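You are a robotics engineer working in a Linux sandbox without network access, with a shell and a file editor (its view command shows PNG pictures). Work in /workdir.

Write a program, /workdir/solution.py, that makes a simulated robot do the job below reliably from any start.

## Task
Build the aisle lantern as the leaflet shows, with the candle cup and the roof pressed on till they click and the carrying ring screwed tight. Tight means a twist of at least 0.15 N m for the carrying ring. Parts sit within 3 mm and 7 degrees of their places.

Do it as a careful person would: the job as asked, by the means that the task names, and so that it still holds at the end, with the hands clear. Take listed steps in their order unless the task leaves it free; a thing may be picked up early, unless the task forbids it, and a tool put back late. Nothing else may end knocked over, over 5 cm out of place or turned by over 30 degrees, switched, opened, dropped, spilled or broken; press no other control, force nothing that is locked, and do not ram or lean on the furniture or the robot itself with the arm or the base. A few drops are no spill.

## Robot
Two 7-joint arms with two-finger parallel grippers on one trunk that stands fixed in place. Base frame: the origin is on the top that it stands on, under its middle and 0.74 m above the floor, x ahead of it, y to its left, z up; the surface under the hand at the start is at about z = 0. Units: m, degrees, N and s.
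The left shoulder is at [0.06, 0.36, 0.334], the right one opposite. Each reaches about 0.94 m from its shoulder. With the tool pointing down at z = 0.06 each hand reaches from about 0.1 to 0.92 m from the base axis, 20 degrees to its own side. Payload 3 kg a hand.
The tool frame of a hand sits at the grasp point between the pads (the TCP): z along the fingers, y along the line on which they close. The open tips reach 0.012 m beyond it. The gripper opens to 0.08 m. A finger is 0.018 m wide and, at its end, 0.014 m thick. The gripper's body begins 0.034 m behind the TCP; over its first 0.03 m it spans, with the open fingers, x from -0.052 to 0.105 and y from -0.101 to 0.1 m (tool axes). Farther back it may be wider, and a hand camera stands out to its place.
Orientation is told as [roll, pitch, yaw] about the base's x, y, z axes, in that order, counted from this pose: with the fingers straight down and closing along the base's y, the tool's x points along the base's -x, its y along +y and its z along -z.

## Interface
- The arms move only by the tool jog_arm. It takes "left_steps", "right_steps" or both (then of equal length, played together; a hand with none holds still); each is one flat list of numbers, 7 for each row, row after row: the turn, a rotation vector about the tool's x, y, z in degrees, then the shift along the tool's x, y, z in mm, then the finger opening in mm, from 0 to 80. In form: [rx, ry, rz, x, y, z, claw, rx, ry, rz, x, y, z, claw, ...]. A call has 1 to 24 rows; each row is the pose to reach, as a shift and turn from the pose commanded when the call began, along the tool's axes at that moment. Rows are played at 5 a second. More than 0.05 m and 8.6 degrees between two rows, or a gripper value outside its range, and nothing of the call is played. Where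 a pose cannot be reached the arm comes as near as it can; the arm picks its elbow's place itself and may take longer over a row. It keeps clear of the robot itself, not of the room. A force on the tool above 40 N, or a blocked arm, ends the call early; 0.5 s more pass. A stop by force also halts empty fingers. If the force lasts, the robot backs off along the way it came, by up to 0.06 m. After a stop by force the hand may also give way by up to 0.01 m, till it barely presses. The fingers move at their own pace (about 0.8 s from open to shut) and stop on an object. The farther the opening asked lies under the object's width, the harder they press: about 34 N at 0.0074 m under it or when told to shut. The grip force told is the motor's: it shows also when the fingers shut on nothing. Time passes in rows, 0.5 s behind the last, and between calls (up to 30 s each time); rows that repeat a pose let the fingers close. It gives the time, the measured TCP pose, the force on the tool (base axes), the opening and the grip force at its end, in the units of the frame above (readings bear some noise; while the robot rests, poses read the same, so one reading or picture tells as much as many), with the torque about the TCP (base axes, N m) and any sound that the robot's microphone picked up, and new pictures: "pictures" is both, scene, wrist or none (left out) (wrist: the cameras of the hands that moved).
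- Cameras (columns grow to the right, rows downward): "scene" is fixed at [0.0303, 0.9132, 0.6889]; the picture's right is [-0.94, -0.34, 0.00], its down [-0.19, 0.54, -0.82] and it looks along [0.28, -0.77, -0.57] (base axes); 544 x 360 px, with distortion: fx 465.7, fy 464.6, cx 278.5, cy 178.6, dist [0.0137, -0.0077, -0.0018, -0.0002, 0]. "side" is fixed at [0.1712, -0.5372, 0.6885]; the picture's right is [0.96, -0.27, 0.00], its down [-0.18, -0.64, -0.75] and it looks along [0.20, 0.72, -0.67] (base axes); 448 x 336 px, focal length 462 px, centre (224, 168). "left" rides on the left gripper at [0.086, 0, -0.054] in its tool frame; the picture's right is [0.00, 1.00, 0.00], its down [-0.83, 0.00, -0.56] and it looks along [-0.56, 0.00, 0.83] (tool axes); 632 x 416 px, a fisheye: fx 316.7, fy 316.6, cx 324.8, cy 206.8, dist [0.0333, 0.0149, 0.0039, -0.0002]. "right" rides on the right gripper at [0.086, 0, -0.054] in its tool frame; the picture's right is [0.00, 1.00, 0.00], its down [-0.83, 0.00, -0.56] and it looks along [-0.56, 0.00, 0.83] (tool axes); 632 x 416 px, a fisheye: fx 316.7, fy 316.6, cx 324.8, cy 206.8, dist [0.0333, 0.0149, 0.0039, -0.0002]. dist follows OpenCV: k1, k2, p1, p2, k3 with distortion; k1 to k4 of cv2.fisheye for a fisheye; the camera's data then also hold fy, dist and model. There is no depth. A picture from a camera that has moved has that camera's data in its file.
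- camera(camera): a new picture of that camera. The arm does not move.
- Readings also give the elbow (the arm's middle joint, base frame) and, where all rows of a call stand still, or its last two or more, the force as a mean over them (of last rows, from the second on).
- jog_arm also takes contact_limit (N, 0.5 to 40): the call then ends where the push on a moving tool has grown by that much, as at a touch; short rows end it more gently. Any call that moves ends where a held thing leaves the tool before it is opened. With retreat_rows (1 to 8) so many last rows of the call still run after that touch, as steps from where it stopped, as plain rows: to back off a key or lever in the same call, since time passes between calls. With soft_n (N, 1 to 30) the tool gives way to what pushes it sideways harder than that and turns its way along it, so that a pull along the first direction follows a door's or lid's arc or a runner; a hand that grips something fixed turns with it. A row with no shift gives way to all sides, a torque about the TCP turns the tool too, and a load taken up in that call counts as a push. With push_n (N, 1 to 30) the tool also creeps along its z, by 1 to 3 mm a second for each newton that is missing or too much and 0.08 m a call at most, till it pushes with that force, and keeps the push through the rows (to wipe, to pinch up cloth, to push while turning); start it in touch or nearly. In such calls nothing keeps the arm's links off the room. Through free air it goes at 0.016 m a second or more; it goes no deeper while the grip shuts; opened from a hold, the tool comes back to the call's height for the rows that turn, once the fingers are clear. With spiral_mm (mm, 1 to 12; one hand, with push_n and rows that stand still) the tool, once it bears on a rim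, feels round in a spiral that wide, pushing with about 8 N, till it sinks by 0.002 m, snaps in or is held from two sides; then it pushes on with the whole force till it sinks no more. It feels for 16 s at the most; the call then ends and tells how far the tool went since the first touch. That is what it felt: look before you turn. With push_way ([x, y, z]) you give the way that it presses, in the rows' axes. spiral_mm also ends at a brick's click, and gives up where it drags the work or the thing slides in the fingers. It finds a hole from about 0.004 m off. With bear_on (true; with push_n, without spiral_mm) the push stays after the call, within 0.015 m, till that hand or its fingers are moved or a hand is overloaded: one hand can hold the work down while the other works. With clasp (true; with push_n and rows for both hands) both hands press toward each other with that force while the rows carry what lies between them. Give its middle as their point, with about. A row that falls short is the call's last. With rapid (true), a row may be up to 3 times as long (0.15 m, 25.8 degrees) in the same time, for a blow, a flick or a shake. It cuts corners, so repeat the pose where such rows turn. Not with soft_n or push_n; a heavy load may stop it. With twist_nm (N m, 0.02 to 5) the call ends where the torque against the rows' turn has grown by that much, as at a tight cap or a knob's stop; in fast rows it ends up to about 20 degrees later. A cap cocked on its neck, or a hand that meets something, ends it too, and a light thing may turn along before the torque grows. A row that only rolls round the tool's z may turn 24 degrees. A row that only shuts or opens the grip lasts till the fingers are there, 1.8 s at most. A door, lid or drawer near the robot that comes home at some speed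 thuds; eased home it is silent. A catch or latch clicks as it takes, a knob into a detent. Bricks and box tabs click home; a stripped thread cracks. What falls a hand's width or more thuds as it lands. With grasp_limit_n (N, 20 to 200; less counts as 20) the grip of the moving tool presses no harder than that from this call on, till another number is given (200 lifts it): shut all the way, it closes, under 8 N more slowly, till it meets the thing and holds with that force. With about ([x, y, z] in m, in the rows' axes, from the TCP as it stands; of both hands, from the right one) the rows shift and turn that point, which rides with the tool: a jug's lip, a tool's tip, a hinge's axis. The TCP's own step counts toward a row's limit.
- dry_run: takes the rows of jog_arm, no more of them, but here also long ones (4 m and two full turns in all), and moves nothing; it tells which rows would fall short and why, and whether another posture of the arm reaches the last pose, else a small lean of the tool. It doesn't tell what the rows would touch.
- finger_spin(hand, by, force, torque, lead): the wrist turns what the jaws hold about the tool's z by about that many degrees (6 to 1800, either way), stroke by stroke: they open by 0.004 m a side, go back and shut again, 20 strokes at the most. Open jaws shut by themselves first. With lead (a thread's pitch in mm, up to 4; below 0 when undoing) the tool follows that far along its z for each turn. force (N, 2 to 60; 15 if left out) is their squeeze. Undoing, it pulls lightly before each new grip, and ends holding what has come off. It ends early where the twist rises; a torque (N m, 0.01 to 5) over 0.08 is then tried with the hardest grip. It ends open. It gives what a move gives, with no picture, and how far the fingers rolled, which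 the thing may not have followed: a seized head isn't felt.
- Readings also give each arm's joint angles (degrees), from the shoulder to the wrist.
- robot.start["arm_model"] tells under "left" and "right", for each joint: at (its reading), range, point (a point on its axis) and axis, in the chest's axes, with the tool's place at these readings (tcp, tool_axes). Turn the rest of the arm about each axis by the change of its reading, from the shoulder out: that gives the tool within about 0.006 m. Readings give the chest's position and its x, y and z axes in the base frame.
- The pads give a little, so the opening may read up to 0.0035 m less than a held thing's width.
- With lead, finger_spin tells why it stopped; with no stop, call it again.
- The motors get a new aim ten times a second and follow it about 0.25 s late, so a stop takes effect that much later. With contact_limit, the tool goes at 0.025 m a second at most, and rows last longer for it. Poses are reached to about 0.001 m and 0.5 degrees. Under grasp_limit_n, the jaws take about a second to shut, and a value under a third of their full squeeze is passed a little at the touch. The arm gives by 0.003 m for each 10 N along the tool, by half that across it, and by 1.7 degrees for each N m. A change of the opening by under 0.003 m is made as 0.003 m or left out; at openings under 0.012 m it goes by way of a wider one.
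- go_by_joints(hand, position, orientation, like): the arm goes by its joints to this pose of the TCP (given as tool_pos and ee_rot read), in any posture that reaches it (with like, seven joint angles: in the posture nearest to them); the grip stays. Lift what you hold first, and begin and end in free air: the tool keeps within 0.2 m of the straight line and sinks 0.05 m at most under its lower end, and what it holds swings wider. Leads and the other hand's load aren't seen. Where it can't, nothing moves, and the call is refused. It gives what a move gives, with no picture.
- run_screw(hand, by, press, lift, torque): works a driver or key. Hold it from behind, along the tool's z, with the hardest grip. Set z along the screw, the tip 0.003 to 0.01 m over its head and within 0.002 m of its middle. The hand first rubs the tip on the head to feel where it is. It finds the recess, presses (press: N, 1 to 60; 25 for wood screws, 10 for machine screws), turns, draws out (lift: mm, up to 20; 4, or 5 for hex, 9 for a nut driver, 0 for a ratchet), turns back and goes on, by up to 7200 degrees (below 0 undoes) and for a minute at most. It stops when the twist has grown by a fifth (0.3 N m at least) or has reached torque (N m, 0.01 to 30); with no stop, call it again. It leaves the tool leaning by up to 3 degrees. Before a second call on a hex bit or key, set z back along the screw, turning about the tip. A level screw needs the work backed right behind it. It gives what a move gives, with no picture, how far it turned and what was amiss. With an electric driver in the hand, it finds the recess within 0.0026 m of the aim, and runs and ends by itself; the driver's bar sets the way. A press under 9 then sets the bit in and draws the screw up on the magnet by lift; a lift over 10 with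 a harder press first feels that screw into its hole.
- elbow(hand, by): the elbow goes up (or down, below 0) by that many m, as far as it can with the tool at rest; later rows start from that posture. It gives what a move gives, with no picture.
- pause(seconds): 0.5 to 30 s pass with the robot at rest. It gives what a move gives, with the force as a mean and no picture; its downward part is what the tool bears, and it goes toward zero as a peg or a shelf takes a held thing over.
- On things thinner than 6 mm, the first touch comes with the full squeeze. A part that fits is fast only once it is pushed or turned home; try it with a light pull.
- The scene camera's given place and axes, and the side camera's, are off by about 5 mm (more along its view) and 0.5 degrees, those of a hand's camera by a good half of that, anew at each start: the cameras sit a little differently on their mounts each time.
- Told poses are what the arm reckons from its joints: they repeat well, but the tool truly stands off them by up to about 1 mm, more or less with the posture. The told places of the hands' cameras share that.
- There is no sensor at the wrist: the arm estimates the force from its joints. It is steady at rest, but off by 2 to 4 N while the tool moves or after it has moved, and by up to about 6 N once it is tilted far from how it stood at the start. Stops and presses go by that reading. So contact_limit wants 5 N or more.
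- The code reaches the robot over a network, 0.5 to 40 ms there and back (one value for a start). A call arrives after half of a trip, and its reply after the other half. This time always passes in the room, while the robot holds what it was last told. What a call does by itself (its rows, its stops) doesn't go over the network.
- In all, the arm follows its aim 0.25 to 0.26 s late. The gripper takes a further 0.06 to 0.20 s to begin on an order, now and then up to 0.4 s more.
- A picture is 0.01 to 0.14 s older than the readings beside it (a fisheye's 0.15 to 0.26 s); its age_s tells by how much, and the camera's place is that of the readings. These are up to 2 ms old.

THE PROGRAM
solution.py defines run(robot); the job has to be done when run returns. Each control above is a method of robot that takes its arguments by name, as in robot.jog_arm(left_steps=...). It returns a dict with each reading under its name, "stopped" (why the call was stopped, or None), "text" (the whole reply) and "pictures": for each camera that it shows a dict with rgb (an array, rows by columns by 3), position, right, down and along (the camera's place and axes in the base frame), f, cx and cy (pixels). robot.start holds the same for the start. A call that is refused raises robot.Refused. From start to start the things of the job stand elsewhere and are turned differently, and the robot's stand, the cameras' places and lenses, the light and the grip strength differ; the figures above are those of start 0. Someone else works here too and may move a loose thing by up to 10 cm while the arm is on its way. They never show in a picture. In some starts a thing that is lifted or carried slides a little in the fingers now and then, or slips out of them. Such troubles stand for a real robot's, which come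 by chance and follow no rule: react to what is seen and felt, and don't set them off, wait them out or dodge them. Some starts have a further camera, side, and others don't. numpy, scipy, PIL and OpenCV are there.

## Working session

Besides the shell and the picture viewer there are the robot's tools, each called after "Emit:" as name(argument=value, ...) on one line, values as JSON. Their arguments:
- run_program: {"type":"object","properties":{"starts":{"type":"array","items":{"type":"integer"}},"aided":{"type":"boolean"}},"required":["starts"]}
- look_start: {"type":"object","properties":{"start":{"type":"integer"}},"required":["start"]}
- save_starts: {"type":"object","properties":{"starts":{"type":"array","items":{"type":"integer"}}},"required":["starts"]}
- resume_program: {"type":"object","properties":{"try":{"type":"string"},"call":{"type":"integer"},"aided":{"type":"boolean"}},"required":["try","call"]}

Start 0 reads:
time_s: 0.0
left_tool_pos: [0.4609, 0.4883, 0.3087]
left_ee_rot: [0.0, 0.1, 0.0]
left_ft_force: [0.0, 0.0, 0.0]
left_ft_torque: [0.0, 0.0, 0.0]
left_grip_width: 0.08
left_grasp_force: 0.0
left_joint angles: [-17.6, -20.4, -0.1, 143.9, -0.1, 56.6, -17.7]
left_elbow: [0.0289, 0.3499, 0.6592]
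right_tool_pos: [0.5411, -0.0026, 0.2861]
right_ee_rot: [0.0, 0.0, 0.0]
right_ft_force: [0.0, 0.0, 0.0]
right_ft_torque: [0.0, 0.0, 0.0]
right_grip_width: 0.08
right_grasp_force: 0.0
right_joint angles: [32.2, 11.2, 4.7, 111.0, -1.1, 57.9, 37.3]
right_elbow: [0.177, -0.279, 0.628]
chest position: [0.0001, -0.0001, 0.3339]
chest axes: [[1.0, 0.0, 0.0], [0.0, 1.0, 0.0], [0.0, 0.0, 1.0]]
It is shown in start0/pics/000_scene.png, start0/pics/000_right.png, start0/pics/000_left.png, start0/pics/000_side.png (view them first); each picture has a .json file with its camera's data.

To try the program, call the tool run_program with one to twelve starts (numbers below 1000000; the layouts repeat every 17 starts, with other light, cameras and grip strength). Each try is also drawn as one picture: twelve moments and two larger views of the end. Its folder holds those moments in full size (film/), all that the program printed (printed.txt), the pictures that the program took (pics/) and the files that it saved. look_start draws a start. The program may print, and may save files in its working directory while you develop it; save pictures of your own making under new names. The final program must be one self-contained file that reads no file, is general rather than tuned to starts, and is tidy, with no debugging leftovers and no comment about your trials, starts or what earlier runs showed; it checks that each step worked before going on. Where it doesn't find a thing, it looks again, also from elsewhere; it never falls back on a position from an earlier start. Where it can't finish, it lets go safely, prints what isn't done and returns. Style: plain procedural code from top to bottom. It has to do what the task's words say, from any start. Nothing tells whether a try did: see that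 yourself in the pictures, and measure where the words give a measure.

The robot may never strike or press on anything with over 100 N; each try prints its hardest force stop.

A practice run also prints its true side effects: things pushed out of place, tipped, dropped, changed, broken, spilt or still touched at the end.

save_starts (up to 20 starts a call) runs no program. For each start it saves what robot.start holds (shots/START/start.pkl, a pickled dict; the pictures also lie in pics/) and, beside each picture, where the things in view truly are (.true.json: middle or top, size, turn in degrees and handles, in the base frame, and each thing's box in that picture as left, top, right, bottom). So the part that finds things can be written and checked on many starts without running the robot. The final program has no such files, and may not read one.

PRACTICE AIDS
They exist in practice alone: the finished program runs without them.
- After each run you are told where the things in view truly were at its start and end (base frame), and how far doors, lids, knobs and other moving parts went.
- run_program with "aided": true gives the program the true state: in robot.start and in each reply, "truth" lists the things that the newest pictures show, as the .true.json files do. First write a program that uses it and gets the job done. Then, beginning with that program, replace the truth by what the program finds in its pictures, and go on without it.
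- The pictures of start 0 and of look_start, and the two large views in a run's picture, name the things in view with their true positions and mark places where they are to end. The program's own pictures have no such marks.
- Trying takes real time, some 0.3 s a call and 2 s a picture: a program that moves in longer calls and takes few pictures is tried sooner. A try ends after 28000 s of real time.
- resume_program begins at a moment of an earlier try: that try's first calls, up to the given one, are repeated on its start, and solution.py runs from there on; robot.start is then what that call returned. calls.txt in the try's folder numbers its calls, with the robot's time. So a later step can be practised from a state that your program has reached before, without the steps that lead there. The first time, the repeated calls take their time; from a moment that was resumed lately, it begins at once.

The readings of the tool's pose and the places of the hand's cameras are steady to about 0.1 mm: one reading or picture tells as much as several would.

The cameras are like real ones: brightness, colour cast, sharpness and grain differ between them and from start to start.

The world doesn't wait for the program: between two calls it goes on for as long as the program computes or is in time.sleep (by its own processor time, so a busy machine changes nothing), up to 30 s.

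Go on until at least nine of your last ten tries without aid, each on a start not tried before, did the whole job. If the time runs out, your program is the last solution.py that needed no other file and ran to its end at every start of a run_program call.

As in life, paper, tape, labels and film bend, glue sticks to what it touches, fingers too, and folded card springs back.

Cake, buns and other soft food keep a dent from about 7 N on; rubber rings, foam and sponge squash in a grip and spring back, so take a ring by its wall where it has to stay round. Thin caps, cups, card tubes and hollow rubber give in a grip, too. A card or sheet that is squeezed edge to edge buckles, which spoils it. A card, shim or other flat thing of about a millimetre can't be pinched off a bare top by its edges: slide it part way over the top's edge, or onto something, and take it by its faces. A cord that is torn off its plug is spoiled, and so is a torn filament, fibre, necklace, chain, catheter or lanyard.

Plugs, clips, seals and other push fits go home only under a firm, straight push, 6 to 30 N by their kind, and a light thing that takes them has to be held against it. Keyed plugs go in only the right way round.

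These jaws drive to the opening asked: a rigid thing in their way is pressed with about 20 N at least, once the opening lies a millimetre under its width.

```bash
cd /workdir; ls -laR . | head -100; nproc; free -g; python3 -V
```

```text
.:
total 16
drwxr-xr-x  4 agent agent 4096 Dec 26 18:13 .
drwxr-xr-x 22 root  root  4096 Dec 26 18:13 ..
drwxr-xr-x  2 agent agent 4096 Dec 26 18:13 pics
drwxr-xr-x  3 agent agent 4096 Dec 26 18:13 start0

./pics:
total 8
drwxr-xr-x 2 agent agent 4096 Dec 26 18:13 .
drwxr-xr-x 4 agent agent 4096 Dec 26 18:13 ..

./start0:
total 12
drwxr-xr-x 3 agent agent 4096 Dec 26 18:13 .
drwxr-xr-x 4 agent agent 4096 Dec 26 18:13 ..
drwxr-xr-x 2 agent agent 4096 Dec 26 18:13 pics

./start0/pics:
total 1252
drwxr-xr-x 2 agent agent   4096 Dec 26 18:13 .
drwxr-xr-x 3 agent agent   4096 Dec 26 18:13 ..
-rw-r--r-- 1 agent agent    270 Jan  1  1970 000_left.json
-rw-r--r-- 1 agent agent 372921 Jan  1  1970 000_left.png
-rw-r--r-- 1 agent agent    268 Jan  1  1970 000_right.json
-rw-r--r-- 1 agent agent 318995 Jan  1  1970 000_right.png
-rw-r--r-- 1 agent agent    279 Jan  1  1970 000_scene.json
-rw-r--r-- 1 agent agent 315357 Jan  1  1970 000_scene.png
-rw-r--r-- 1 agent agent    198 Jan  1  1970 000_side.json
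-rw-r--r-- 1 agent agent 243395 Jan  1  1970 000_side.png
2
               total        used        free      shared  buff/cache   available
Mem:               3           0           3           0           0           3
Swap:              0           0           0
Python 3.13.15
```

View /workdir/start0/pics/000_scene.png

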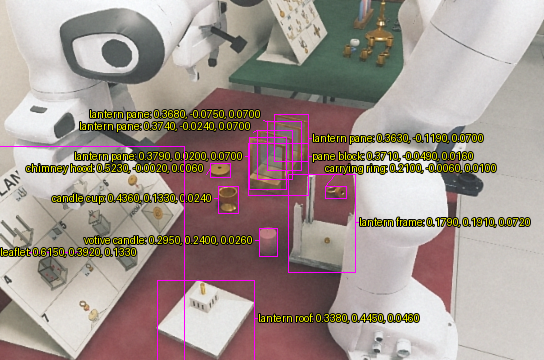

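View /workdir/start0/pics/000_right.png

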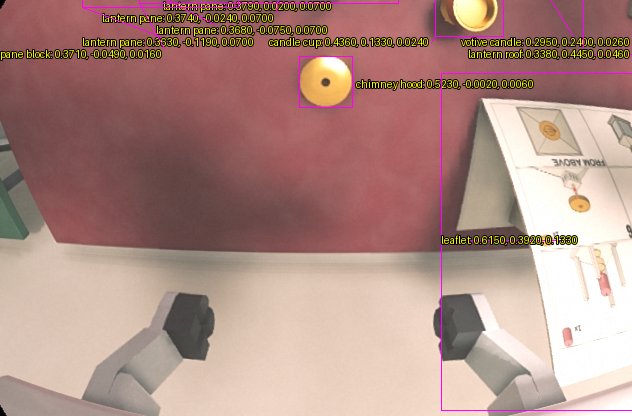

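View /workdir/start0/pics/000_left.png

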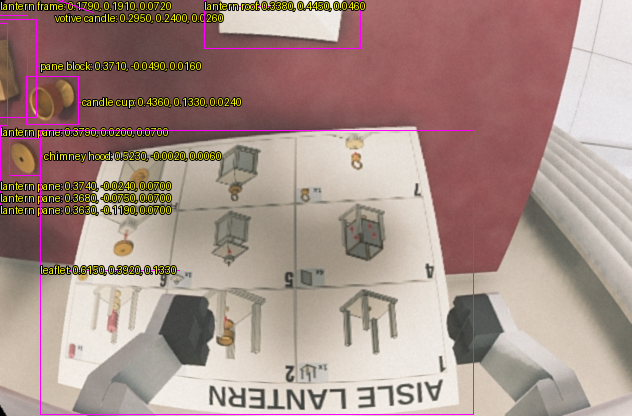

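View /workdir/start0/pics/000_side.png

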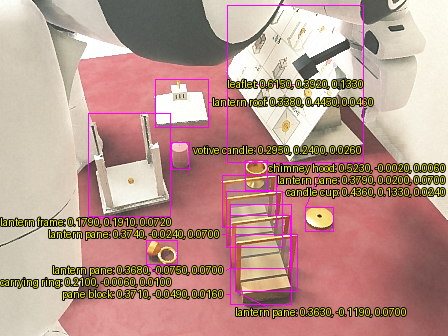

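Emit:
save_starts(starts=[0,1,2,3,4,5,6,7,8,9,10,11,12,13,14,15,16])

```text
shots/0: start.pkl, pics/000_scene.true.json, pics/000_right.true.json, pics/000_left.true.json, pics/000_side.true.json
shots/1: start.pkl, pics/000_scene.true.json, pics/000_right.true.json, pics/000_left.true.json, pics/000_side.true.json
shots/2: start.pkl, pics/000_scene.true.json, pics/000_right.true.json, pics/000_left.true.json, pics/000_side.true.json
shots/3: start.pkl, pics/000_scene.true.json, pics/000_right.true.json, pics/000_left.true.json, pics/000_side.true.json
shots/4: start.pkl, pics/000_scene.true.json, pics/000_right.true.json, pics/000_left.true.json, pics/000_side.true.json
shots/5: start.pkl, pics/000_scene.true.json, pics/000_right.true.json, pics/000_left.true.json, pics/000_side.true.json
shots/6: start.pkl, pics/000_scene.true.json, pics/000_right.true.json, pics/000_left.true.json, pics/000_side.true.json
shots/7: start.pkl, pics/000_scene.true.json, pics/000_right.true.json, pics/000_left.true.json, pics/000_side.true.json
shots/8: start.pkl, pics/000_scene.true.json, pics/000_right.true.json, pics/000_left.true.json, pics/000_side.true.json
shots/9: start.pkl, pics/000_scene.true.json, pics/000_right.true.json, pics/000_left.true.json, pics/000_side.true.json
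shots/10: start.pkl, pics/000_scene.true.json, pics/000_right.true.json, pics/000_left.true.json, pics/000_side.true.json
shots/11: start.pkl, pics/000_scene.true.json, pics/000_right.true.json, pics/000_left.true.json, pics/000_side.true.json
shots/12: start.pkl, pics/000_scene.true.json, pics/000_right.true.json, pics/000_left.true.json, pics/000_side.true.json
shots/13: start.pkl, pics/000_scene.true.json, pics/000_right.true.json, pics/000_left.true.json, pics/000_side.true.json
shots/14: start.pkl, pics/000_scene.true.json, pics/000_right.true.json, pics/000_left.true.json, pics/000_side.true.json
shots/15: start.pkl, pics/000_scene.true.json, pics/000_right.true.json, pics/000_left.true.json, pics/000_side.true.json
shots/16: start.pkl, pics/000_scene.true.json, pics/000_right.true.json, pics/000_left.true.json, pics/000_side.true.json
```

```bash
cd /workdir; for f in start0/pics/*.json; do echo $f; cat $f; echo; done; python3 -c "import cv2, scipy, numpy; print(cv2.__version__, scipy.__version__, numpy.__version__)"; pip list 2>/dev/null
```

```text
start0/pics/000_left.json
{"position": [0.3746, 0.4877, 0.3628], "right": [-0.0006, 1.0, -0.0003], "down": [0.827, 0.0006, 0.5623], "along": [0.5623, 0.0001, -0.827], "f": 316.7, "cx": 324.8, "cy": 206.8, "fy": 316.6, "dist": [0.0333, 0.0149, 0.0039, -0.0002], "model": "fisheye", "age_s": 0.234}
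start0/pics/000_right.json
{"position": [0.455, -0.0027, 0.3405], "right": [-0.001, 1.0, -0.0004], "down": [0.827, 0.001, 0.5622], "along": [0.5622, 0.0002, -0.827], "f": 316.7, "cx": 324.8, "cy": 206.8, "fy": 316.6, "dist": [0.0333, 0.0149, 0.0039, -0.0002], "model": "fisheye", "age_s": 0.198}
start0/pics/000_scene.json
{"position": [0.0303, 0.9132, 0.6889], "right": [-0.9408, -0.3389, 0.0], "down": [-0.1929, 0.5357, -0.8221], "along": [0.2786, -0.7735, -0.5693], "f": 465.7, "cx": 278.5, "cy": 178.6, "fy": 464.6, "dist": [0.0137, -0.0077, -0.0018, -0.0002, 0], "model": "radial", "age_s": 0.083}
start0/pics/000_side.json
{"position": [0.1712, -0.5372, 0.6885], "right": [0.9622, -0.2722, 0.0], "down": [-0.1815, -0.6414, -0.7454], "along": [0.2029, 0.7172, -0.6666], "f": 461.6, "cx": 224.0, "cy": 168.0, "age_s": 0.12}
4.12.0 1.16.1 2.3.5
```

```bash
cd /workdir; ls -la shots/0 shots/0/pics; cat shots/0/pics/000_scene.true.json; python3 -c "
import pickle
d=pickle.load(open('shots/0/start.pkl','rb'))
for k,v in d.items():
    if k=='pictures':
        for c,p in v.items():
            print(c,{a:(b if a!='rgb' else b.shape) for a,b in p.items()})
    else: print(k,repr(v))
"
```

```text
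shots/0:
total 2576
drwxr-xr-x  3 agent agent    4096 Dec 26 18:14 .
drwxr-xr-x 19 agent agent    4096 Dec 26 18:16 ..
drwxr-xr-x  2 agent agent    4096 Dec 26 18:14 pics
-rw-r--r--  1 agent agent 2621891 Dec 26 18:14 start.pkl

shots/0/pics:
total 1244
drwxr-xr-x 2 agent agent   4096 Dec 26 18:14 .
drwxr-xr-x 3 agent agent   4096 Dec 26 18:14 ..
-rw-r--r-- 1 agent agent    270 Jan  1  1970 000_left.json
-rw-r--r-- 1 agent agent 367173 Jan  1  1970 000_left.png
-rw-r--r-- 1 agent agent   2043 Jan  1  1970 000_left.true.json
-rw-r--r-- 1 agent agent    268 Jan  1  1970 000_right.json
-rw-r--r-- 1 agent agent 317265 Jan  1  1970 000_right.png
-rw-r--r-- 1 agent agent   2027 Jan  1  1970 000_right.true.json
-rw-r--r-- 1 agent agent    279 Jan  1  1970 000_scene.json
-rw-r--r-- 1 agent agent 307879 Jan  1  1970 000_scene.png
-rw-r--r-- 1 agent agent   2088 Jan  1  1970 000_scene.true.json
-rw-r--r-- 1 agent agent    198 Jan  1  1970 000_side.json
-rw-r--r-- 1 agent agent 232115 Jan  1  1970 000_side.png
-rw-r--r-- 1 agent agent   2085 Jan  1  1970 000_side.true.json
{"time_s": 0.0, "things": [{"name": "lantern frame", "centre": [0.179, 0.191, 0.072], "size": [0.134, 0.134, 0.143], "yaw": -88.0, "tilt": 0, "foot_top_z": [0.0, 0.143], "box": [288, 174, 355, 272]}, {"name": "votive candle", "centre": [0.295, 0.24, 0.026], "size": [0.036, 0.036, 0.052], "yaw": 149.0, "tilt": 0, "foot_top_z": [0.0, 0.052], "box": [259, 228, 277, 256]}, {"name": "lantern pane", "centre": [0.379, 0.02, 0.07], "size": [0.097, 0.003, 0.123], "yaw": -6.0, "tilt": 2, "foot_top_z": [0.008, 0.131], "box": [249, 137, 286, 189]}, {"name": "lantern pane", "centre": [0.374, -0.024, 0.07], "size": [0.097, 0.003, 0.123], "yaw": -6.0, "tilt": 2, "foot_top_z": [0.008, 0.131], "box": [257, 130, 292, 179]}, {"name":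 "lantern pane", "centre": [0.368, -0.075, 0.07], "size": [0.097, 0.003, 0.123], "yaw": -6.0, "tilt": 2, "foot_top_z": [0.008, 0.131], "box": [267, 121, 301, 170]}, {"name": "lantern pane", "centre": [0.363, -0.119, 0.07], "size": [0.097, 0.003, 0.123], "yaw": -6.0, "tilt": 2, "foot_top_z": [0.008, 0.131], "box": [274, 114, 308, 161]}, {"name": "chimney hood", "centre": [0.523, -0.002, 0.006], "size": [0.054, 0.054, 0.012], "yaw": -123.0, "tilt": 0, "foot_top_z": [0.0, 0.012], "box": [210, 163, 230, 177]}, {"name": "candle cup", "centre": [0.436, 0.133, 0.024], "size": [0.045, 0.045, 0.048], "yaw": 61.0, "tilt": 0, "foot_top_z": [0.0, 0.048], "box": [218, 186, 238, 213]}, {"name": "lantern roof", "centre": [0.338, 0.445, 0.046], "size": [0.126, 0.126, 0.092], "yaw": -97.0, "tilt": 0, "foot_top_z": [0.0, 0.092], "box": [157, 280, 254, 360]}, {"name": "carrying ring", "centre": [0.21, -0.006, 0.01], "size": [0.038, 0.028, 0.055], "yaw": 56.0, "tilt": 107, "foot_top_z": [-0.011, 0.032], "box": [325, 186, 346, 198]}, {"name": "leaflet", "centre": [0.615, 0.392, 0.133], "size": [0.42, 0.193, 0.265], "yaw": -86.0, "tilt": 0, "foot_top_z": [0.0, 0.265], "box": [-1, 146, 184, 361]}, {"name": "pane block", "centre": [0.371, -0.049, 0.016], "size": [0.192, 0.08, 0.032], "yaw": -96.0, "tilt": 0, "foot_top_z": [0.0, 0.032], "box": [248, 143, 308, 195]}]}stopped None
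text 'time_s: 0.0\nleft_tool_pos: [0.4609, 0.4883, 0.3087]\nleft_ee_rot: [0.0, 0.1, 0.0]\nleft_ft_force: [0.0, 0.0, 0.0]\nleft_ft_torque: [0.0, 0.0, 0.0]\nleft_grip_width: 0.08\nleft_grasp_force: 0.0\nleft_joint angles: [-17.6, -20.4, -0.1, 143.9, -0.1, 56.6, -17.7]\nleft_elbow: [0.0289, 0.3499, 0.6592]\nright_tool_pos: [0.5411, -0.0026, 0.2861]\nright_ee_rot: [0.0, 0.0, 0.0]\nright_ft_force: [0.0, 0.0, 0.0]\nright_ft_torque: [0.0, 0.0, 0.0]\nright_grip_width: 0.08\nright_grasp_force: 0.0\nright_joint angles: [32.2, 11.2, 4.7, 111.0, -1.1, 57.9, 37.3]\nright_elbow: [0.177, -0.279, 0.628]\nchest position: [0.0001, -0.0001, 0.3339]\nchest axes: [[1.0, 0.0, 0.0], [0.0, 1.0, 0.0], [0.0, 0.0, 1.0]]'
time_s 0.0
left_tool_pos [0.4609, 0.4883, 0.3087]
left_ee_rot [0.0, 0.1, 0.0]
left_ft_force [0.0, 0.0, 0.0]
left_ft_torque [0.0, 0.0, 0.0]
left_grip_width 0.08
left_grasp_force 0.0
left_joint angles [-17.6, -20.4, -0.1, 143.9, -0.1, 56.6, -17.7]
left_elbow [0.0289, 0.3499, 0.6592]
right_tool_pos [0.5411, -0.0026, 0.2861]
right_ee_rot [0.0, 0.0, 0.0]
right_ft_force [0.0, 0.0, 0.0]
right_ft_torque [0.0, 0.0, 0.0]
right_grip_width 0.08
right_grasp_force 0.0
right_joint angles [32.2, 11.2, 4.7, 111.0, -1.1, 57.9, 37.3]
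right_elbow [0.177, -0.279, 0.628]
chest position [0.0001, -0.0001, 0.3339]
chest axes [[1.0, 0.0, 0.0], [0.0, 1.0, 0.0], [0.0, 0.0, 1.0]]
scene {'position': array([0.0303, 0.9132, 0.6889]), 'right': array([-0.9408, -0.3389,  0.    ]), 'down': array([-0.1929,  0.5357, -0.8221]), 'along': array([ 0.2786, -0.7735, -0.5693]), 'f': 465.7, 'cx': 278.5, 'cy': 178.6, 'fy': 464.6, 'dist': array([ 0.0137, -0.0077, -0.0018, -0.0002,  0.    ]), 'model': 'radial', 'age_s': 0.083, 'rgb': (360, 544, 3)}
right {'position': array([ 0.455 , -0.0027,  0.3405]), 'right': array([-1.e-03,  1.e+00, -4.e-04]), 'down': array([0.827 , 0.001 , 0.5622]), 'along': array([ 5.622e-01,  2.000e-04, -8.270e-01]), 'f': 316.7, 'cx': 324.8, 'cy': 206.8, 'fy': 316.6, 'dist': array([ 0.0333,  0.0149,  0.0039, -0.0002]), 'model': 'fisheye', 'age_s': 0.198, 'rgb': (416, 632, 3)}
left {'position': array([0.3746, 0.4877, 0.3628]), 'right': array([-6.e-04,  1.e+00, -3.e-04]), 'down': array([8.270e-01, 6.000e-04, 5.623e-01]), 'along': array([ 5.623e-01,  1.000e-04, -8.270e-01]), 'f': 316.7, 'cx': 324.8, 'cy': 206.8, 'fy': 316.6, 'dist': array([ 0.0333,  0.0149,  0.0039, -0.0002]), 'model': 'fisheye', 'age_s': 0.234, 'rgb': (416, 632, 3)}
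side {'position': array([ 0.1712, -0.5372,  0.6885]), 'right': array([ 0.9622, -0.2722,  0.    ]), 'down': array([-0.1815, -0.6414, -0.7454]), 'along': array([ 0.2029,  0.7172, -0.6666]), 'f': 461.6, 'cx': 224.0, 'cy': 168.0, 'age_s': 0.12, 'rgb': (336, 448, 3)}
arm_model {'left': {'at': [-17.61, -20.36, -0.13, 143.86, -0.06, 56.56, -17.69], 'range': [[-164.0, 164.0], [-99.0, 99.0], [-164.0, 164.0], [6.0, 174.0], [-164.0, 164.0], [-33.0, 179.0], [-209.0, 119.0]], 'point': [[0.06, 0.36, 0.0], [0.06, 0.36, 0.0], [-0.0448, 0.3267, 0.2963], [0.0289, 0.3503, 0.325], [0.3773, 0.4616, 0.1818], [0.3773, 0.4616, 0.1818], [0.461, 0.4883, 0.0748]], 'axis': [[0.0, 0.0, -1.0], [-0.3025, 0.9532, 0.0], [0.3317, 0.1053, -0.9375], [-0.3046, 0.9525, -0.0008], [-0.7944, -0.2535, 0.5519], [-0.304, 0.9527, 0.0001], [0.0009, 0.0002, 1.0]], 'slides': [False, False, False, False, False, False, False], 'tcp': [0.4609, 0.4883, -0.0252], 'tool_axes': [[-1.0, -0.0001, 0.0009], [-0.0001, 1.0, -0.0002], [-0.0009, -0.0002, -1.0]]}, 'right': {'at': [32.18, 11.23, 4.67, 110.96, -1.05, 57.87, 37.29], 'range': [[-164.0, 164.0], [-99.0, 99.0], [-164.0, 164.0], [6.0, 174.0], [-164.0, 164.0], [-33.0, 179.0], [-209.0, 119.0]], 'point': [[0.06, -0.36, 0.0], [0.06, -0.36, 0.0], [0.1121, -0.3272, 0.31], [0.1768, -0.2786, 0.294], [0.4712, -0.0561, 0.1594], [0.4712, -0.0561, 0.1594], [0.5411, -0.0028, 0.0524]], 'axis': [[0.0, 0.0, 1.0], [-0.5325, 0.8464, 0.0], [0.1649, 0.1037, 0.9808], [-0.5983, 0.8011, 0.0158], [0.6732, 0.5133, -0.5322], [-0.6062, 0.7953, 0.0003], [-0.0005, 0.0, -1.0]], 'slides': [False, False, False, False, False, False, False], 'tcp': [0.5411, -0.0027, -0.0476], 'tool_axes': [[-1.0, -0.0004, 0.0005], [-0.0004, 1.0, 0.0], [-0.0005, 0.0, -1.0]]}}
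```

```bash
cd /workdir; python3 -c "
import json,glob,pickle
for s in range(17):
    print('== start',s)
    seen={}
    for f in sorted(glob.glob(f'shots/{s}/pics/*.true.json')):
        for t in json.load(open(f))['things']:
            seen[(t['name'],tuple(t['centre']))]=t
    for k in sorted(seen):
        t=seen[k]
        print('  %-16s'%t['name'],t['centre'],t['size'],t['yaw'],t['tilt'],t['foot_top_z'],{a:b for a,b in t.items() if a not in ('name','centre','size','yaw','tilt','foot_top_z','box')} or '')
    d=pickle.load(open(f'shots/{s}/start.pkl','rb'))
    print('  L',d['left_tool_pos'],d['left_ee_rot'],'R',d['right_tool_pos'],d['right_ee_rot'],'chest',d['chest position'], 'scene',d['pictures']['scene']['position'], 'side', d['pictures'].get('side',{}).get('position'))
"
```

```text
== start 0
  candle cup       [0.436, 0.133, 0.024] [0.045, 0.045, 0.048] 61.0 0 [0.0, 0.048] 
  carrying ring    [0.21, -0.006, 0.01] [0.038, 0.028, 0.055] 56.0 107 [-0.011, 0.032] 
  chimney hood     [0.523, -0.002, 0.006] [0.054, 0.054, 0.012] -123.0 0 [0.0, 0.012] 
  lantern frame    [0.179, 0.191, 0.072] [0.134, 0.134, 0.143] -88.0 0 [0.0, 0.143] 
  lantern pane     [0.363, -0.119, 0.07] [0.097, 0.003, 0.123] -6.0 2 [0.008, 0.131] 
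  lantern pane     [0.368, -0.075, 0.07] [0.097, 0.003, 0.123] -6.0 2 [0.008, 0.131] 
  lantern pane     [0.374, -0.024, 0.07] [0.097, 0.003, 0.123] -6.0 2 [0.008, 0.131] 
  lantern pane     [0.379, 0.02, 0.07] [0.097, 0.003, 0.123] -6.0 2 [0.008, 0.131] 
  lantern roof     [0.338, 0.445, 0.046] [0.126, 0.126, 0.092] -97.0 0 [0.0, 0.092] 
  leaflet          [0.615, 0.392, 0.133] [0.42, 0.193, 0.265] -86.0 0 [0.0, 0.265] 
  pane block       [0.371, -0.049, 0.016] [0.192, 0.08, 0.032] -96.0 0 [0.0, 0.032] 
  votive candle    [0.295, 0.24, 0.026] [0.036, 0.036, 0.052] 149.0 0 [0.0, 0.052] 
  L [0.4609, 0.4883, 0.3087] [0.0, 0.1, 0.0] R [0.5411, -0.0026, 0.2861] [0.0, 0.0, 0.0] chest [0.0001, -0.0001, 0.3339] scene [0.0303 0.9132 0.6889] side [ 0.1712 -0.5372  0.6885]
== start 1
  candle cup       [0.393, 0.176, 0.024] [0.045, 0.045, 0.048] 132.0 0 [0.0, 0.048] 
  carrying ring    [0.49, -0.063, 0.01] [0.038, 0.028, 0.055] 41.0 107 [-0.012, 0.032] 
  chimney hood     [0.19, -0.112, 0.006] [0.054, 0.054, 0.012] 166.0 0 [0.0, 0.012] 
  lantern frame    [0.324, 0.023, 0.072] [0.134, 0.134, 0.143] 5.0 0 [0.0, 0.143] 
  lantern pane     [0.38, -0.096, 0.07] [0.097, 0.003, 0.123] 5.0 2 [0.008, 0.131] 
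  lantern pane     [0.384, -0.14, 0.07] [0.097, 0.003, 0.123] 5.0 2 [0.008, 0.131] 
  lantern pane     [0.388, -0.191, 0.07] [0.097, 0.003, 0.123] 5.0 2 [0.008, 0.131] 
  lantern pane     [0.392, -0.236, 0.07] [0.097, 0.003, 0.123] 5.0 2 [0.008, 0.131] 
  lantern roof     [0.356, 0.386, 0.046] [0.126, 0.126, 0.092] 158.0 0 [0.0, 0.092] 
  leaflet          [0.618, 0.239, 0.133] [0.42, 0.193, 0.265] -97.0 0 [0.0, 0.265] 
  pane block       [0.386, -0.166, 0.016] [0.192, 0.08, 0.032] -85.0 0 [0.0, 0.032] 
  votive candle    [0.218, 0.204, 0.026] [0.036, 0.036, 0.052] 6.0 0 [0.0, 0.052] 
  L [0.6336, 0.2137, 0.263] [0.0, 0.0, -0.1] R [0.5863, -0.1985, 0.2751] [0.0, -0.1, -0.1] chest [0.0, -0.0001, 0.3338] scene [0.1248 0.8538 0.6466] side [ 0.1552 -0.6355  0.6465]
== start 2
  candle cup       [0.444, 0.169, 0.024] [0.045, 0.045, 0.048] 180.0 0 [0.0, 0.048] 
  carrying ring    [0.078, 0.142, 0.01] [0.038, 0.028, 0.055] -131.0 107 [-0.012, 0.032] 
  chimney hood     [0.1, -0.148, 0.006] [0.054, 0.054, 0.012] 169.0 0 [0.0, 0.012] 
  lantern frame    [0.267, 0.106, 0.072] [0.134, 0.134, 0.143] 96.0 0 [0.0, 0.143] 
  lantern pane     [0.368, -0.018, 0.07] [0.097, 0.003, 0.123] 11.0 2 [0.008, 0.131] 
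  lantern pane     [0.376, -0.062, 0.07] [0.097, 0.003, 0.123] 11.0 2 [0.008, 0.131] 
  lantern pane     [0.385, -0.112, 0.07] [0.097, 0.003, 0.123] 11.0 2 [0.008, 0.131] 
  lantern pane     [0.394, -0.156, 0.07] [0.097, 0.003, 0.123] 11.0 2 [0.008, 0.131] 
  lantern roof     [0.388, 0.368, 0.046] [0.126, 0.126, 0.092] 11.0 0 [0.0, 0.092] 
  leaflet          [0.591, 0.45, 0.133] [0.42, 0.193, 0.265] -90.0 0 [0.0, 0.265] 
  pane block       [0.381, -0.087, 0.016] [0.192, 0.08, 0.032] -79.0 0 [0.0, 0.032] 
  votive candle    [0.214, 0.272, 0.026] [0.036, 0.036, 0.052] -41.0 0 [0.0, 0.052] 
  L [0.5793, 0.3421, 0.3124] [0.0, 0.0, 0.0] R [0.5732, -0.1543, 0.3653] [0.0, 0.0, 0.0] chest [0.0, 0.0, 0.3341] scene [0.2553 0.8225 0.9612] side [-0.0419 -0.3133  0.9874]
== start 3
  candle cup       [0.21, 0.297, 0.024] [0.045, 0.045, 0.048] 117.0 0 [0.0, 0.048] 
  carrying ring    [0.259, -0.438, 0.01] [0.038, 0.028, 0.055] 10.0 107 [-0.012, 0.032] 
  chimney hood     [0.334, -0.337, 0.006] [0.054, 0.054, 0.012] 134.0 0 [0.0, 0.012] 
  lantern frame    [0.238, -0.099, 0.072] [0.134, 0.134, 0.143] -174.0 0 [0.0, 0.143] 
  lantern pane     [0.482, -0.293, 0.07] [0.097, 0.003, 0.123] -30.0 2 [0.008, 0.131] 
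  lantern pane     [0.504, -0.254, 0.07] [0.097, 0.003, 0.123] -30.0 2 [0.008, 0.131] 
  lantern pane     [0.53, -0.21, 0.07] [0.097, 0.003, 0.123] -30.0 2 [0.008, 0.131] 
  lantern pane     [0.552, -0.171, 0.07] [0.097, 0.003, 0.123] -30.0 2 [0.008, 0.131] 
  lantern roof     [0.339, 0.158, 0.046] [0.126, 0.126, 0.092] 113.0 0 [0.0, 0.092] 
  leaflet          [0.629, 0.184, 0.133] [0.42, 0.193, 0.265] -93.0 0 [0.0, 0.265] 
  pane block       [0.517, -0.232, 0.016] [0.192, 0.08, 0.032] -120.0 0 [0.0, 0.032] 
  votive candle    [0.474, 0.051, 0.026] [0.036, 0.036, 0.052] 34.0 0 [0.0, 0.052] 
  L [0.6784, 0.0368, 0.2985] [0.0, 0.0, 0.0] R [0.4133, -0.3603, 0.2941] [0.0, 0.1, 0.0] chest [0.0001, 0.0001, 0.334] scene [0.6038 0.6301 0.7324] side [ 0.0638 -0.0423  1.0747]
== start 4
  candle cup       [0.067, 0.183, 0.024] [0.045, 0.045, 0.048] 109.0 0 [0.0, 0.048] 
  carrying ring    [0.281, -0.067, 0.01] [0.038, 0.028, 0.055] -116.0 107 [-0.012, 0.032] 
  chimney hood     [0.286, -0.259, 0.006] [0.054, 0.054, 0.012] -171.0 0 [0.0, 0.012] 
  lantern frame    [0.252, 0.076, 0.072] [0.134, 0.134, 0.143] 101.0 0 [0.0, 0.143] 
  lantern pane     [0.47, -0.217, 0.07] [0.097, 0.003, 0.123] -25.0 2 [0.008, 0.131] 
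  lantern pane     [0.488, -0.177, 0.07] [0.097, 0.003, 0.123] -25.0 2 [0.008, 0.131] 
  lantern pane     [0.51, -0.13, 0.07] [0.097, 0.003, 0.123] -25.0 2 [0.008, 0.131] 
  lantern pane     [0.528, -0.089, 0.07] [0.097, 0.003, 0.123] -25.0 2 [0.008, 0.131] 
  lantern roof     [0.391, 0.288, 0.046] [0.126, 0.126, 0.092] -136.0 0 [0.0, 0.092] 
  leaflet          [0.633, 0.272, 0.133] [0.42, 0.193, 0.265] -93.0 0 [0.0, 0.265] 
  pane block       [0.499, -0.153, 0.016] [0.192, 0.08, 0.032] -115.0 0 [0.0, 0.032] 
  votive candle    [0.263, 0.314, 0.026] [0.036, 0.036, 0.052] 6.0 0 [0.0, 0.052] 
  L [0.5679, 0.1534, 0.2764] [0.0, -0.1, 0.0] R [0.5111, -0.2657, 0.2743] [0.0, 0.1, 0.0] chest [-0.0, 0.0, 0.3339] scene [0.1864 0.7363 0.8002] side [ 0.3896 -0.6023  0.8   ]
== start 5
  candle cup       [0.165, 0.418, 0.024] [0.045, 0.045, 0.048] 76.0 0 [0.0, 0.048] 
  carrying ring    [0.208, -0.118, 0.01] [0.038, 0.028, 0.055] 173.0 107 [-0.012, 0.032] 
  chimney hood     [0.237, 0.19, 0.006] [0.054, 0.054, 0.012] -162.0 0 [0.0, 0.012] 
  lantern frame    [0.374, 0.249, 0.072] [0.134, 0.134, 0.143] 87.0 0 [0.0, 0.143] 
  lantern pane     [0.392, 0.036, 0.07] [0.097, 0.003, 0.123] 13.0 2 [0.008, 0.131] 
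  lantern pane     [0.402, -0.007, 0.07] [0.097, 0.003, 0.123] 13.0 2 [0.008, 0.131] 
  lantern pane     [0.413, -0.057, 0.07] [0.097, 0.003, 0.123] 13.0 2 [0.008, 0.131] 
  lantern pane     [0.423, -0.1, 0.07] [0.097, 0.003, 0.123] 13.0 2 [0.008, 0.131] 
  lantern roof     [0.382, 0.431, 0.046] [0.126, 0.126, 0.092] -79.0 0 [0.0, 0.092] 
  leaflet          [0.584, 0.517, 0.133] [0.42, 0.193, 0.265] -95.0 0 [0.0, 0.265] 
  votive candle    [0.224, 0.337, 0.026] [0.036, 0.036, 0.052] 73.0 0 [0.0, 0.052] 
  L [0.4423, 0.5095, 0.2711] [0.0, 0.1, 0.1] R [0.6942, -0.3598, 0.2715] [0.0, 0.0, 0.0] chest [-0.0001, -0.0, 0.3339] scene [-0.1341  0.8762  0.8355] side [-0.0129  1.9868  1.5831]
== start 6
  candle cup       [0.459, 0.058, 0.024] [0.045, 0.045, 0.048] -173.0 0 [0.0, 0.048] 
  carrying ring    [0.093, -0.1, 0.01] [0.038, 0.028, 0.055] 137.0 107 [-0.012, 0.032] 
  chimney hood     [0.325, 0.181, 0.006] [0.054, 0.054, 0.012] -46.0 0 [0.0, 0.012] 
  lantern frame    [0.139, 0.192, 0.072] [0.134, 0.134, 0.143] -82.0 0 [0.0, 0.143] 
  lantern pane     [0.313, -0.052, 0.07] [0.097, 0.003, 0.123] -2.0 2 [0.008, 0.131] 
  lantern pane     [0.314, -0.007, 0.07] [0.097, 0.003, 0.123] -2.0 2 [0.008, 0.131] 
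  lantern pane     [0.316, 0.044, 0.07] [0.097, 0.003, 0.123] -2.0 2 [0.008, 0.131] 
  lantern pane     [0.318, 0.088, 0.07] [0.097, 0.003, 0.123] -2.0 2 [0.008, 0.131] 
  lantern roof     [0.378, 0.49, 0.046] [0.126, 0.126, 0.092] -133.0 0 [0.0, 0.092] 
  leaflet          [0.597, 0.477, 0.133] [0.42, 0.193, 0.265] -93.0 0 [0.0, 0.265] 
  pane block       [0.315, 0.018, 0.016] [0.192, 0.08, 0.032] -92.0 0 [0.0, 0.032] 
  votive candle    [0.162, 0.487, 0.026] [0.036, 0.036, 0.052] -156.0 0 [0.0, 0.052] 
  L [0.4037, 0.4655, 0.3679] [0.0, 0.0, 0.0] R [0.4761, 0.0925, 0.3639] [0.0, 0.0, 0.0] chest [0.0, 0.0001, 0.334] scene [-0.3492 -0.3337  1.2316] side [0.1798 0.8311 0.9538]
== start 7
  candle cup       [0.226, 0.107, 0.024] [0.045, 0.045, 0.048] 136.0 0 [0.0, 0.048] 
  carrying ring    [0.497, -0.023, 0.01] [0.038, 0.028, 0.055] 74.0 107 [-0.012, 0.032] 
  chimney hood     [0.466, -0.244, 0.006] [0.054, 0.054, 0.012] 63.0 0 [0.0, 0.012] 
  lantern frame    [0.412, 0.17, 0.072] [0.134, 0.134, 0.143] 90.0 0 [0.0, 0.143] 
  lantern pane     [0.378, -0.005, 0.07] [0.097, 0.003, 0.123] 4.0 2 [0.008, 0.131] 
  lantern pane     [0.381, -0.05, 0.07] [0.097, 0.003, 0.123] 4.0 2 [0.008, 0.131] 
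  lantern pane     [0.384, -0.101, 0.07] [0.097, 0.003, 0.123] 4.0 2 [0.008, 0.131] 
  lantern pane     [0.387, -0.145, 0.07] [0.097, 0.003, 0.123] 4.0 2 [0.008, 0.131] 
  lantern roof     [0.267, 0.324, 0.046] [0.126, 0.126, 0.092] -93.0 0 [0.0, 0.092] 
  leaflet          [0.609, 0.511, 0.133] [0.42, 0.193, 0.265] -78.0 0 [0.0, 0.265] 
  pane block       [0.383, -0.075, 0.016] [0.192, 0.08, 0.032] -86.0 0 [0.0, 0.032] 
  votive candle    [0.406, 0.391, 0.026] [0.036, 0.036, 0.052] -103.0 0 [0.0, 0.052] 
  L [0.5216, 0.3366, 0.3631] [0.0, 0.0, 0.0] R [0.5574, -0.2062, 0.3565] [0.0, 0.0, 0.0] chest [0.0, 0.0001, 0.3339] scene [0.0776 0.74   0.9063] side [0.294  1.2952 1.4683]
== start 8
  candle cup       [0.312, 0.38, 0.024] [0.045, 0.045, 0.048] 56.0 0 [0.0, 0.048] 
  carrying ring    [0.236, 0.163, 0.01] [0.038, 0.028, 0.055] -176.0 107 [-0.012, 0.032] 
  chimney hood     [0.285, -0.227, 0.006] [0.054, 0.054, 0.012] -51.0 0 [0.0, 0.012] 
  lantern frame    [0.288, 0.005, 0.072] [0.134, 0.134, 0.143] -102.0 0 [0.0, 0.143] 
  lantern pane     [0.451, -0.189, 0.07] [0.097, 0.003, 0.123] -2.0 2 [0.008, 0.131] 
  lantern pane     [0.453, -0.144, 0.07] [0.097, 0.003, 0.123] -2.0 2 [0.008, 0.131] 
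  lantern pane     [0.455, -0.093, 0.07] [0.097, 0.003, 0.123] -2.0 2 [0.008, 0.131] 
  lantern pane     [0.457, -0.048, 0.07] [0.097, 0.003, 0.123] -2.0 2 [0.008, 0.131] 
  lantern roof     [0.369, 0.262, 0.046] [0.126, 0.126, 0.092] -82.0 0 [0.0, 0.092] 
  leaflet          [0.641, 0.372, 0.133] [0.42, 0.193, 0.265] -89.0 0 [0.0, 0.265] 
  pane block       [0.454, -0.118, 0.016] [0.192, 0.08, 0.032] -92.0 0 [0.0, 0.032] 
  votive candle    [0.503, 0.137, 0.026] [0.036, 0.036, 0.052] -175.0 0 [0.0, 0.052] 
  L [0.6284, 0.284, 0.3543] [0.0, 0.0, 0.0] R [0.6066, -0.2702, 0.3188] [0.0, 0.0, 0.0] chest [-0.0, -0.0001, 0.3339] scene [0.153  1.0159 0.4433] side [0.5266 1.1042 1.0133]
== start 9
  candle cup       [0.169, 0.266, 0.024] [0.045, 0.045, 0.048] -135.0 0 [0.0, 0.048] 
  carrying ring    [0.413, -0.015, 0.01] [0.038, 0.028, 0.055] -127.0 107 [-0.012, 0.032] 
  chimney hood     [0.194, 0.135, 0.006] [0.054, 0.054, 0.012] 5.0 0 [0.0, 0.012] 
  lantern frame    [0.402, 0.195, 0.072] [0.134, 0.134, 0.143] 60.0 0 [0.0, 0.143] 
  lantern pane     [0.247, 0.019, 0.07] [0.097, 0.003, 0.123] 27.0 2 [0.008, 0.131] 
  lantern pane     [0.267, -0.021, 0.07] [0.097, 0.003, 0.123] 27.0 2 [0.008, 0.131] 
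  lantern pane     [0.291, -0.066, 0.07] [0.097, 0.003, 0.123] 27.0 2 [0.008, 0.131] 
  lantern pane     [0.311, -0.106, 0.07] [0.097, 0.003, 0.123] 27.0 2 [0.008, 0.131] 
  lantern roof     [0.282, 0.447, 0.046] [0.126, 0.126, 0.092] 0.0 0 [0.0, 0.092] 
  leaflet          [0.551, 0.544, 0.133] [0.42, 0.193, 0.265] -88.0 0 [0.0, 0.265] 
  pane block       [0.279, -0.043, 0.016] [0.192, 0.08, 0.032] -63.0 0 [0.0, 0.032] 
  votive candle    [0.236, 0.281, 0.026] [0.036, 0.036, 0.052] -180.0 0 [0.0, 0.052] 
  L [0.3756, 0.3887, 0.2755] [0.0, 0.0, 0.0] R [0.5743, 0.0711, 0.3159] [0.0, 0.0, 0.0] chest [-0.0001, -0.0, 0.3338] scene [0.0525 1.0482 0.6523] side [ 0.4664 -0.4921  0.6521]
== start 10
  candle cup       [0.467, 0.13, 0.024] [0.045, 0.045, 0.048] -72.0 0 [0.0, 0.048] 
  carrying ring    [0.125, -0.054, 0.01] [0.038, 0.028, 0.055] -115.0 107 [-0.012, 0.032] 
  chimney hood     [0.366, 0.212, 0.006] [0.054, 0.054, 0.012] 146.0 0 [0.0, 0.012] 
  lantern frame    [0.139, 0.122, 0.072] [0.134, 0.134, 0.143] -131.0 0 [0.0, 0.143] 
  lantern pane     [0.234, -0.036, 0.07] [0.097, 0.003, 0.123] -79.0 2 [0.008, 0.131] 
  lantern pane     [0.278, -0.028, 0.07] [0.097, 0.003, 0.123] -79.0 2 [0.008, 0.131] 
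  lantern pane     [0.328, -0.017, 0.07] [0.097, 0.003, 0.123] -79.0 2 [0.008, 0.131] 
  lantern pane     [0.372, -0.009, 0.07] [0.097, 0.003, 0.123] -79.0 2 [0.008, 0.131] 
  lantern roof     [0.518, 0.392, 0.046] [0.126, 0.126, 0.092] 36.0 0 [0.0, 0.092] 
  leaflet          [0.685, 0.092, 0.133] [0.42, 0.193, 0.265] -134.0 0 [0.0, 0.265] 
  pane block       [0.303, -0.023, 0.016] [0.192, 0.08, 0.032] -169.0 0 [0.0, 0.032] 
  votive candle    [0.333, 0.433, 0.026] [0.036, 0.036, 0.052] 28.0 0 [0.0, 0.052] 
  L [0.3766, 0.4229, 0.2966] [0.0, 0.0, 0.0] R [0.5879, 0.0433, 0.3243] [0.0, 0.0, 0.0] chest [0.0, -0.0001, 0.3339] scene [0.7839 0.4873 0.8823] side [-0.2282  0.1319  0.8824]
== start 11
  candle cup       [0.223, 0.193, 0.024] [0.045, 0.045, 0.048] -180.0 0 [0.0, 0.048] 
  carrying ring    [0.334, -0.077, 0.01] [0.038, 0.028, 0.055] 26.0 107 [-0.012, 0.032] 
  chimney hood     [0.477, -0.264, 0.006] [0.054, 0.054, 0.012] 172.0 0 [0.0, 0.012] 
  lantern frame    [0.215, 0.013, 0.072] [0.134, 0.134, 0.143] 88.0 0 [0.0, 0.143] 
  lantern pane     [0.441, -0.171, 0.07] [0.097, 0.003, 0.123] -2.0 2 [0.008, 0.131] 
  lantern pane     [0.443, -0.127, 0.07] [0.097, 0.003, 0.123] -2.0 2 [0.008, 0.131] 
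  lantern pane     [0.445, -0.075, 0.07] [0.097, 0.003, 0.123] -2.0 2 [0.008, 0.131] 
  lantern pane     [0.447, -0.031, 0.07] [0.097, 0.003, 0.123] -2.0 2 [0.008, 0.131] 
  lantern roof     [0.375, 0.33, 0.046] [0.126, 0.126, 0.092] 127.0 0 [0.0, 0.092] 
  leaflet          [0.609, 0.356, 0.133] [0.42, 0.193, 0.265] -87.0 0 [0.0, 0.265] 
  pane block       [0.444, -0.101, 0.016] [0.192, 0.08, 0.032] -92.0 0 [0.0, 0.032] 
  votive candle    [0.402, 0.111, 0.026] [0.036, 0.036, 0.052] -75.0 0 [0.0, 0.052] 
  L [0.5893, 0.1864, 0.3324] [0.0, 0.0, 0.0] R [0.5672, -0.2648, 0.3304] [0.0, 0.0, 0.0] chest [0.0001, 0.0, 0.3339] scene [0.3243 0.8665 1.2218] side [-0.1784 -0.1409  1.3673]
== start 12
  candle cup       [0.214, 0.307, 0.024] [0.045, 0.045, 0.048] 98.0 0 [0.0, 0.048] 
  carrying ring    [0.145, 0.119, 0.01] [0.038, 0.028, 0.055] 70.0 107 [-0.012, 0.032] 
  chimney hood     [0.48, 0.199, 0.006] [0.054, 0.054, 0.012] -50.0 0 [0.0, 0.012] 
  lantern frame    [0.332, 0.133, 0.072] [0.134, 0.134, 0.143] -9.0 0 [0.0, 0.143] 
  lantern pane     [0.302, -0.134, 0.07] [0.097, 0.003, 0.123] -1.0 2 [0.008, 0.131] 
  lantern pane     [0.303, -0.089, 0.07] [0.097, 0.003, 0.123] -1.0 2 [0.008, 0.131] 
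  lantern pane     [0.304, -0.038, 0.07] [0.097, 0.003, 0.123] -1.0 2 [0.008, 0.131] 
  lantern pane     [0.305, 0.006, 0.07] [0.097, 0.003, 0.123] -1.0 2 [0.008, 0.131] 
  lantern roof     [0.398, 0.35, 0.046] [0.126, 0.126, 0.092] 145.0 0 [0.0, 0.092] 
  leaflet          [0.651, 0.334, 0.133] [0.42, 0.193, 0.265] -89.0 0 [0.0, 0.265] 
  pane block       [0.303, -0.064, 0.016] [0.192, 0.08, 0.032] -91.0 0 [0.0, 0.032] 
  votive candle    [0.209, 0.204, 0.026] [0.036, 0.036, 0.052] 94.0 0 [0.0, 0.052] 
  L [0.5011, 0.4475, 0.2849] [0.0, 0.1, 0.0] R [0.5675, -0.031, 0.2853] [0.0, 0.0, 0.0] chest [-0.0001, 0.0001, 0.3342] scene [-0.1468 -0.2736  0.7767] side [0.0655 0.7867 0.7473]
== start 13
  candle cup       [0.45, 0.266, 0.024] [0.045, 0.045, 0.048] 114.0 0 [0.0, 0.048] 
  carrying ring    [0.224, -0.077, 0.01] [0.038, 0.028, 0.055] -130.0 107 [-0.012, 0.032] 
  chimney hood     [0.346, 0.211, 0.006] [0.054, 0.054, 0.012] -119.0 0 [0.0, 0.012] 
  lantern frame    [0.181, 0.104, 0.072] [0.134, 0.134, 0.143] 61.0 0 [0.0, 0.143] 
  lantern pane     [0.344, -0.021, 0.07] [0.097, 0.003, 0.123] 21.0 2 [0.008, 0.131] 
  lantern pane     [0.36, -0.063, 0.07] [0.097, 0.003, 0.123] 21.0 2 [0.008, 0.131] 
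  lantern pane     [0.379, -0.111, 0.07] [0.097, 0.003, 0.123] 21.0 2 [0.008, 0.131] 
  lantern pane     [0.395, -0.152, 0.07] [0.097, 0.003, 0.123] 21.0 2 [0.008, 0.131] 
  lantern roof     [0.235, 0.466, 0.046] [0.126, 0.126, 0.092] 10.0 0 [0.0, 0.092] 
  leaflet          [0.611, 0.491, 0.133] [0.42, 0.193, 0.265] -94.0 0 [0.0, 0.265] 
  pane block       [0.37, -0.087, 0.016] [0.192, 0.08, 0.032] -69.0 0 [0.0, 0.032] 
  votive candle    [0.358, 0.43, 0.026] [0.036, 0.036, 0.052] -78.0 0 [0.0, 0.052] 
  L [0.444, 0.4479, 0.3394] [0.0, 0.0, 0.0] R [0.6023, 0.0741, 0.2715] [0.0, 0.0, 0.0] chest [0.0, -0.0001, 0.334] scene [-0.254  -0.3281  0.753 ] side [0.2261 1.2854 0.9595]
== start 14
  candle cup       [0.505, 0.134, 0.024] [0.045, 0.045, 0.048] 4.0 0 [0.0, 0.048] 
  carrying ring    [0.136, 0.074, 0.01] [0.038, 0.028, 0.055] 63.0 107 [-0.012, 0.032] 
  chimney hood     [0.426, -0.067, 0.006] [0.054, 0.054, 0.012] -49.0 0 [0.0, 0.012] 
  lantern frame    [0.354, 0.166, 0.072] [0.134, 0.134, 0.143] 40.0 0 [0.0, 0.143] 
  lantern pane     [0.15, -0.083, 0.07] [0.097, 0.003, 0.123] -36.0 2 [0.008, 0.131] 
  lantern pane     [0.176, -0.047, 0.07] [0.097, 0.003, 0.123] -36.0 2 [0.008, 0.131] 
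  lantern pane     [0.207, -0.005, 0.07] [0.097, 0.003, 0.123] -36.0 2 [0.008, 0.131] 
  lantern pane     [0.233, 0.03, 0.07] [0.097, 0.003, 0.123] -36.0 2 [0.008, 0.131] 
  lantern roof     [0.52, 0.347, 0.046] [0.126, 0.126, 0.092] -15.0 0 [0.0, 0.092] 
  leaflet          [0.701, 0.105, 0.133] [0.42, 0.193, 0.265] -138.0 0 [0.0, 0.265] 
  votive candle    [0.318, 0.339, 0.026] [0.036, 0.036, 0.052] 69.0 0 [0.0, 0.052] 
  L [0.5292, 0.452, 0.302] [-0.1, 0.0, 0.0] R [0.5468, -0.1193, 0.355] [0.0, 0.0, 0.0] chest [0.0001, 0.0002, 0.3341] scene [-0.6236 -0.1083  0.7786] side [0.6025 1.5221 0.9769]
== start 15
  candle cup       [0.29, 0.31, 0.024] [0.045, 0.045, 0.048] -50.0 0 [0.0, 0.048] 
  carrying ring    [0.467, -0.16, 0.01] [0.038, 0.028, 0.055] 95.0 107 [-0.012, 0.032] 
  chimney hood     [0.381, -0.217, 0.006] [0.054, 0.054, 0.012] 179.0 0 [0.0, 0.012] 
  lantern frame    [0.228, 0.106, 0.072] [0.134, 0.134, 0.143] -159.0 0 [0.0, 0.143] 
  lantern pane     [0.386, 0.097, 0.07] [0.097, 0.003, 0.123] 2.0 2 [0.008, 0.131] 
  lantern pane     [0.388, 0.053, 0.07] [0.097, 0.003, 0.123] 2.0 2 [0.008, 0.131] 
  lantern pane     [0.391, 0.001, 0.07] [0.097, 0.003, 0.123] 2.0 2 [0.008, 0.131] 
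  lantern pane     [0.393, -0.043, 0.07] [0.097, 0.003, 0.123] 2.0 2 [0.008, 0.131] 
  lantern roof     [0.26, 0.488, 0.046] [0.126, 0.126, 0.092] 19.0 0 [0.0, 0.092] 
  leaflet          [0.636, 0.463, 0.133] [0.42, 0.193, 0.265] -87.0 0 [0.0, 0.265] 
  pane block       [0.389, 0.027, 0.016] [0.192, 0.08, 0.032] -88.0 0 [0.0, 0.032] 
  votive candle    [0.159, 0.243, 0.026] [0.036, 0.036, 0.052] -155.0 0 [0.0, 0.052] 
  L [0.5279, 0.4482, 0.3157] [0.0, 0.0, 0.0] R [0.5538, -0.0803, 0.3193] [0.0, 0.0, 0.0] chest [0.0002, 0.0, 0.3339] scene [0.0448 0.8679 0.8367] side [ 0.5939 -0.8376  0.9636]
== start 16
  candle cup       [0.338, 0.115, 0.024] [0.045, 0.045, 0.048] -36.0 0 [0.0, 0.048] 
  carrying ring    [0.115, -0.038, 0.01] [0.038, 0.028, 0.055] 179.0 107 [-0.012, 0.032] 
  chimney hood     [0.288, 0.319, 0.006] [0.054, 0.054, 0.012] 94.0 0 [0.0, 0.012] 
  lantern frame    [0.188, 0.159, 0.072] [0.134, 0.134, 0.143] -74.0 0 [0.0, 0.143] 
  lantern pane     [0.191, -0.152, 0.07] [0.097, 0.003, 0.123] -61.0 2 [0.008, 0.131] 
  lantern pane     [0.23, -0.131, 0.07] [0.097, 0.003, 0.123] -61.0 2 [0.008, 0.131] 
  lantern pane     [0.276, -0.106, 0.07] [0.097, 0.003, 0.123] -61.0 2 [0.008, 0.131] 
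  lantern pane     [0.315, -0.085, 0.07] [0.097, 0.003, 0.123] -61.0 2 [0.008, 0.131] 
  lantern roof     [0.552, 0.359, 0.046] [0.126, 0.126, 0.092] -137.0 0 [0.0, 0.092] 
  leaflet          [0.708, 0.212, 0.133] [0.42, 0.193, 0.265] -135.0 0 [0.0, 0.265] 
  pane block       [0.253, -0.119, 0.016] [0.192, 0.08, 0.032] -151.0 0 [0.0, 0.032] 
  votive candle    [0.355, 0.361, 0.026] [0.036, 0.036, 0.052] 22.0 0 [0.0, 0.052] 
  L [0.5023, 0.4459, 0.2679] [0.0, 0.0, 0.1] R [0.5142, -0.0155, 0.2969] [0.0, 0.0, 0.1] chest [-0.0001, 0.0001, 0.3339] scene [0.6083 1.2713 0.8767] side [-0.0123 -0.1772  0.9268]
```

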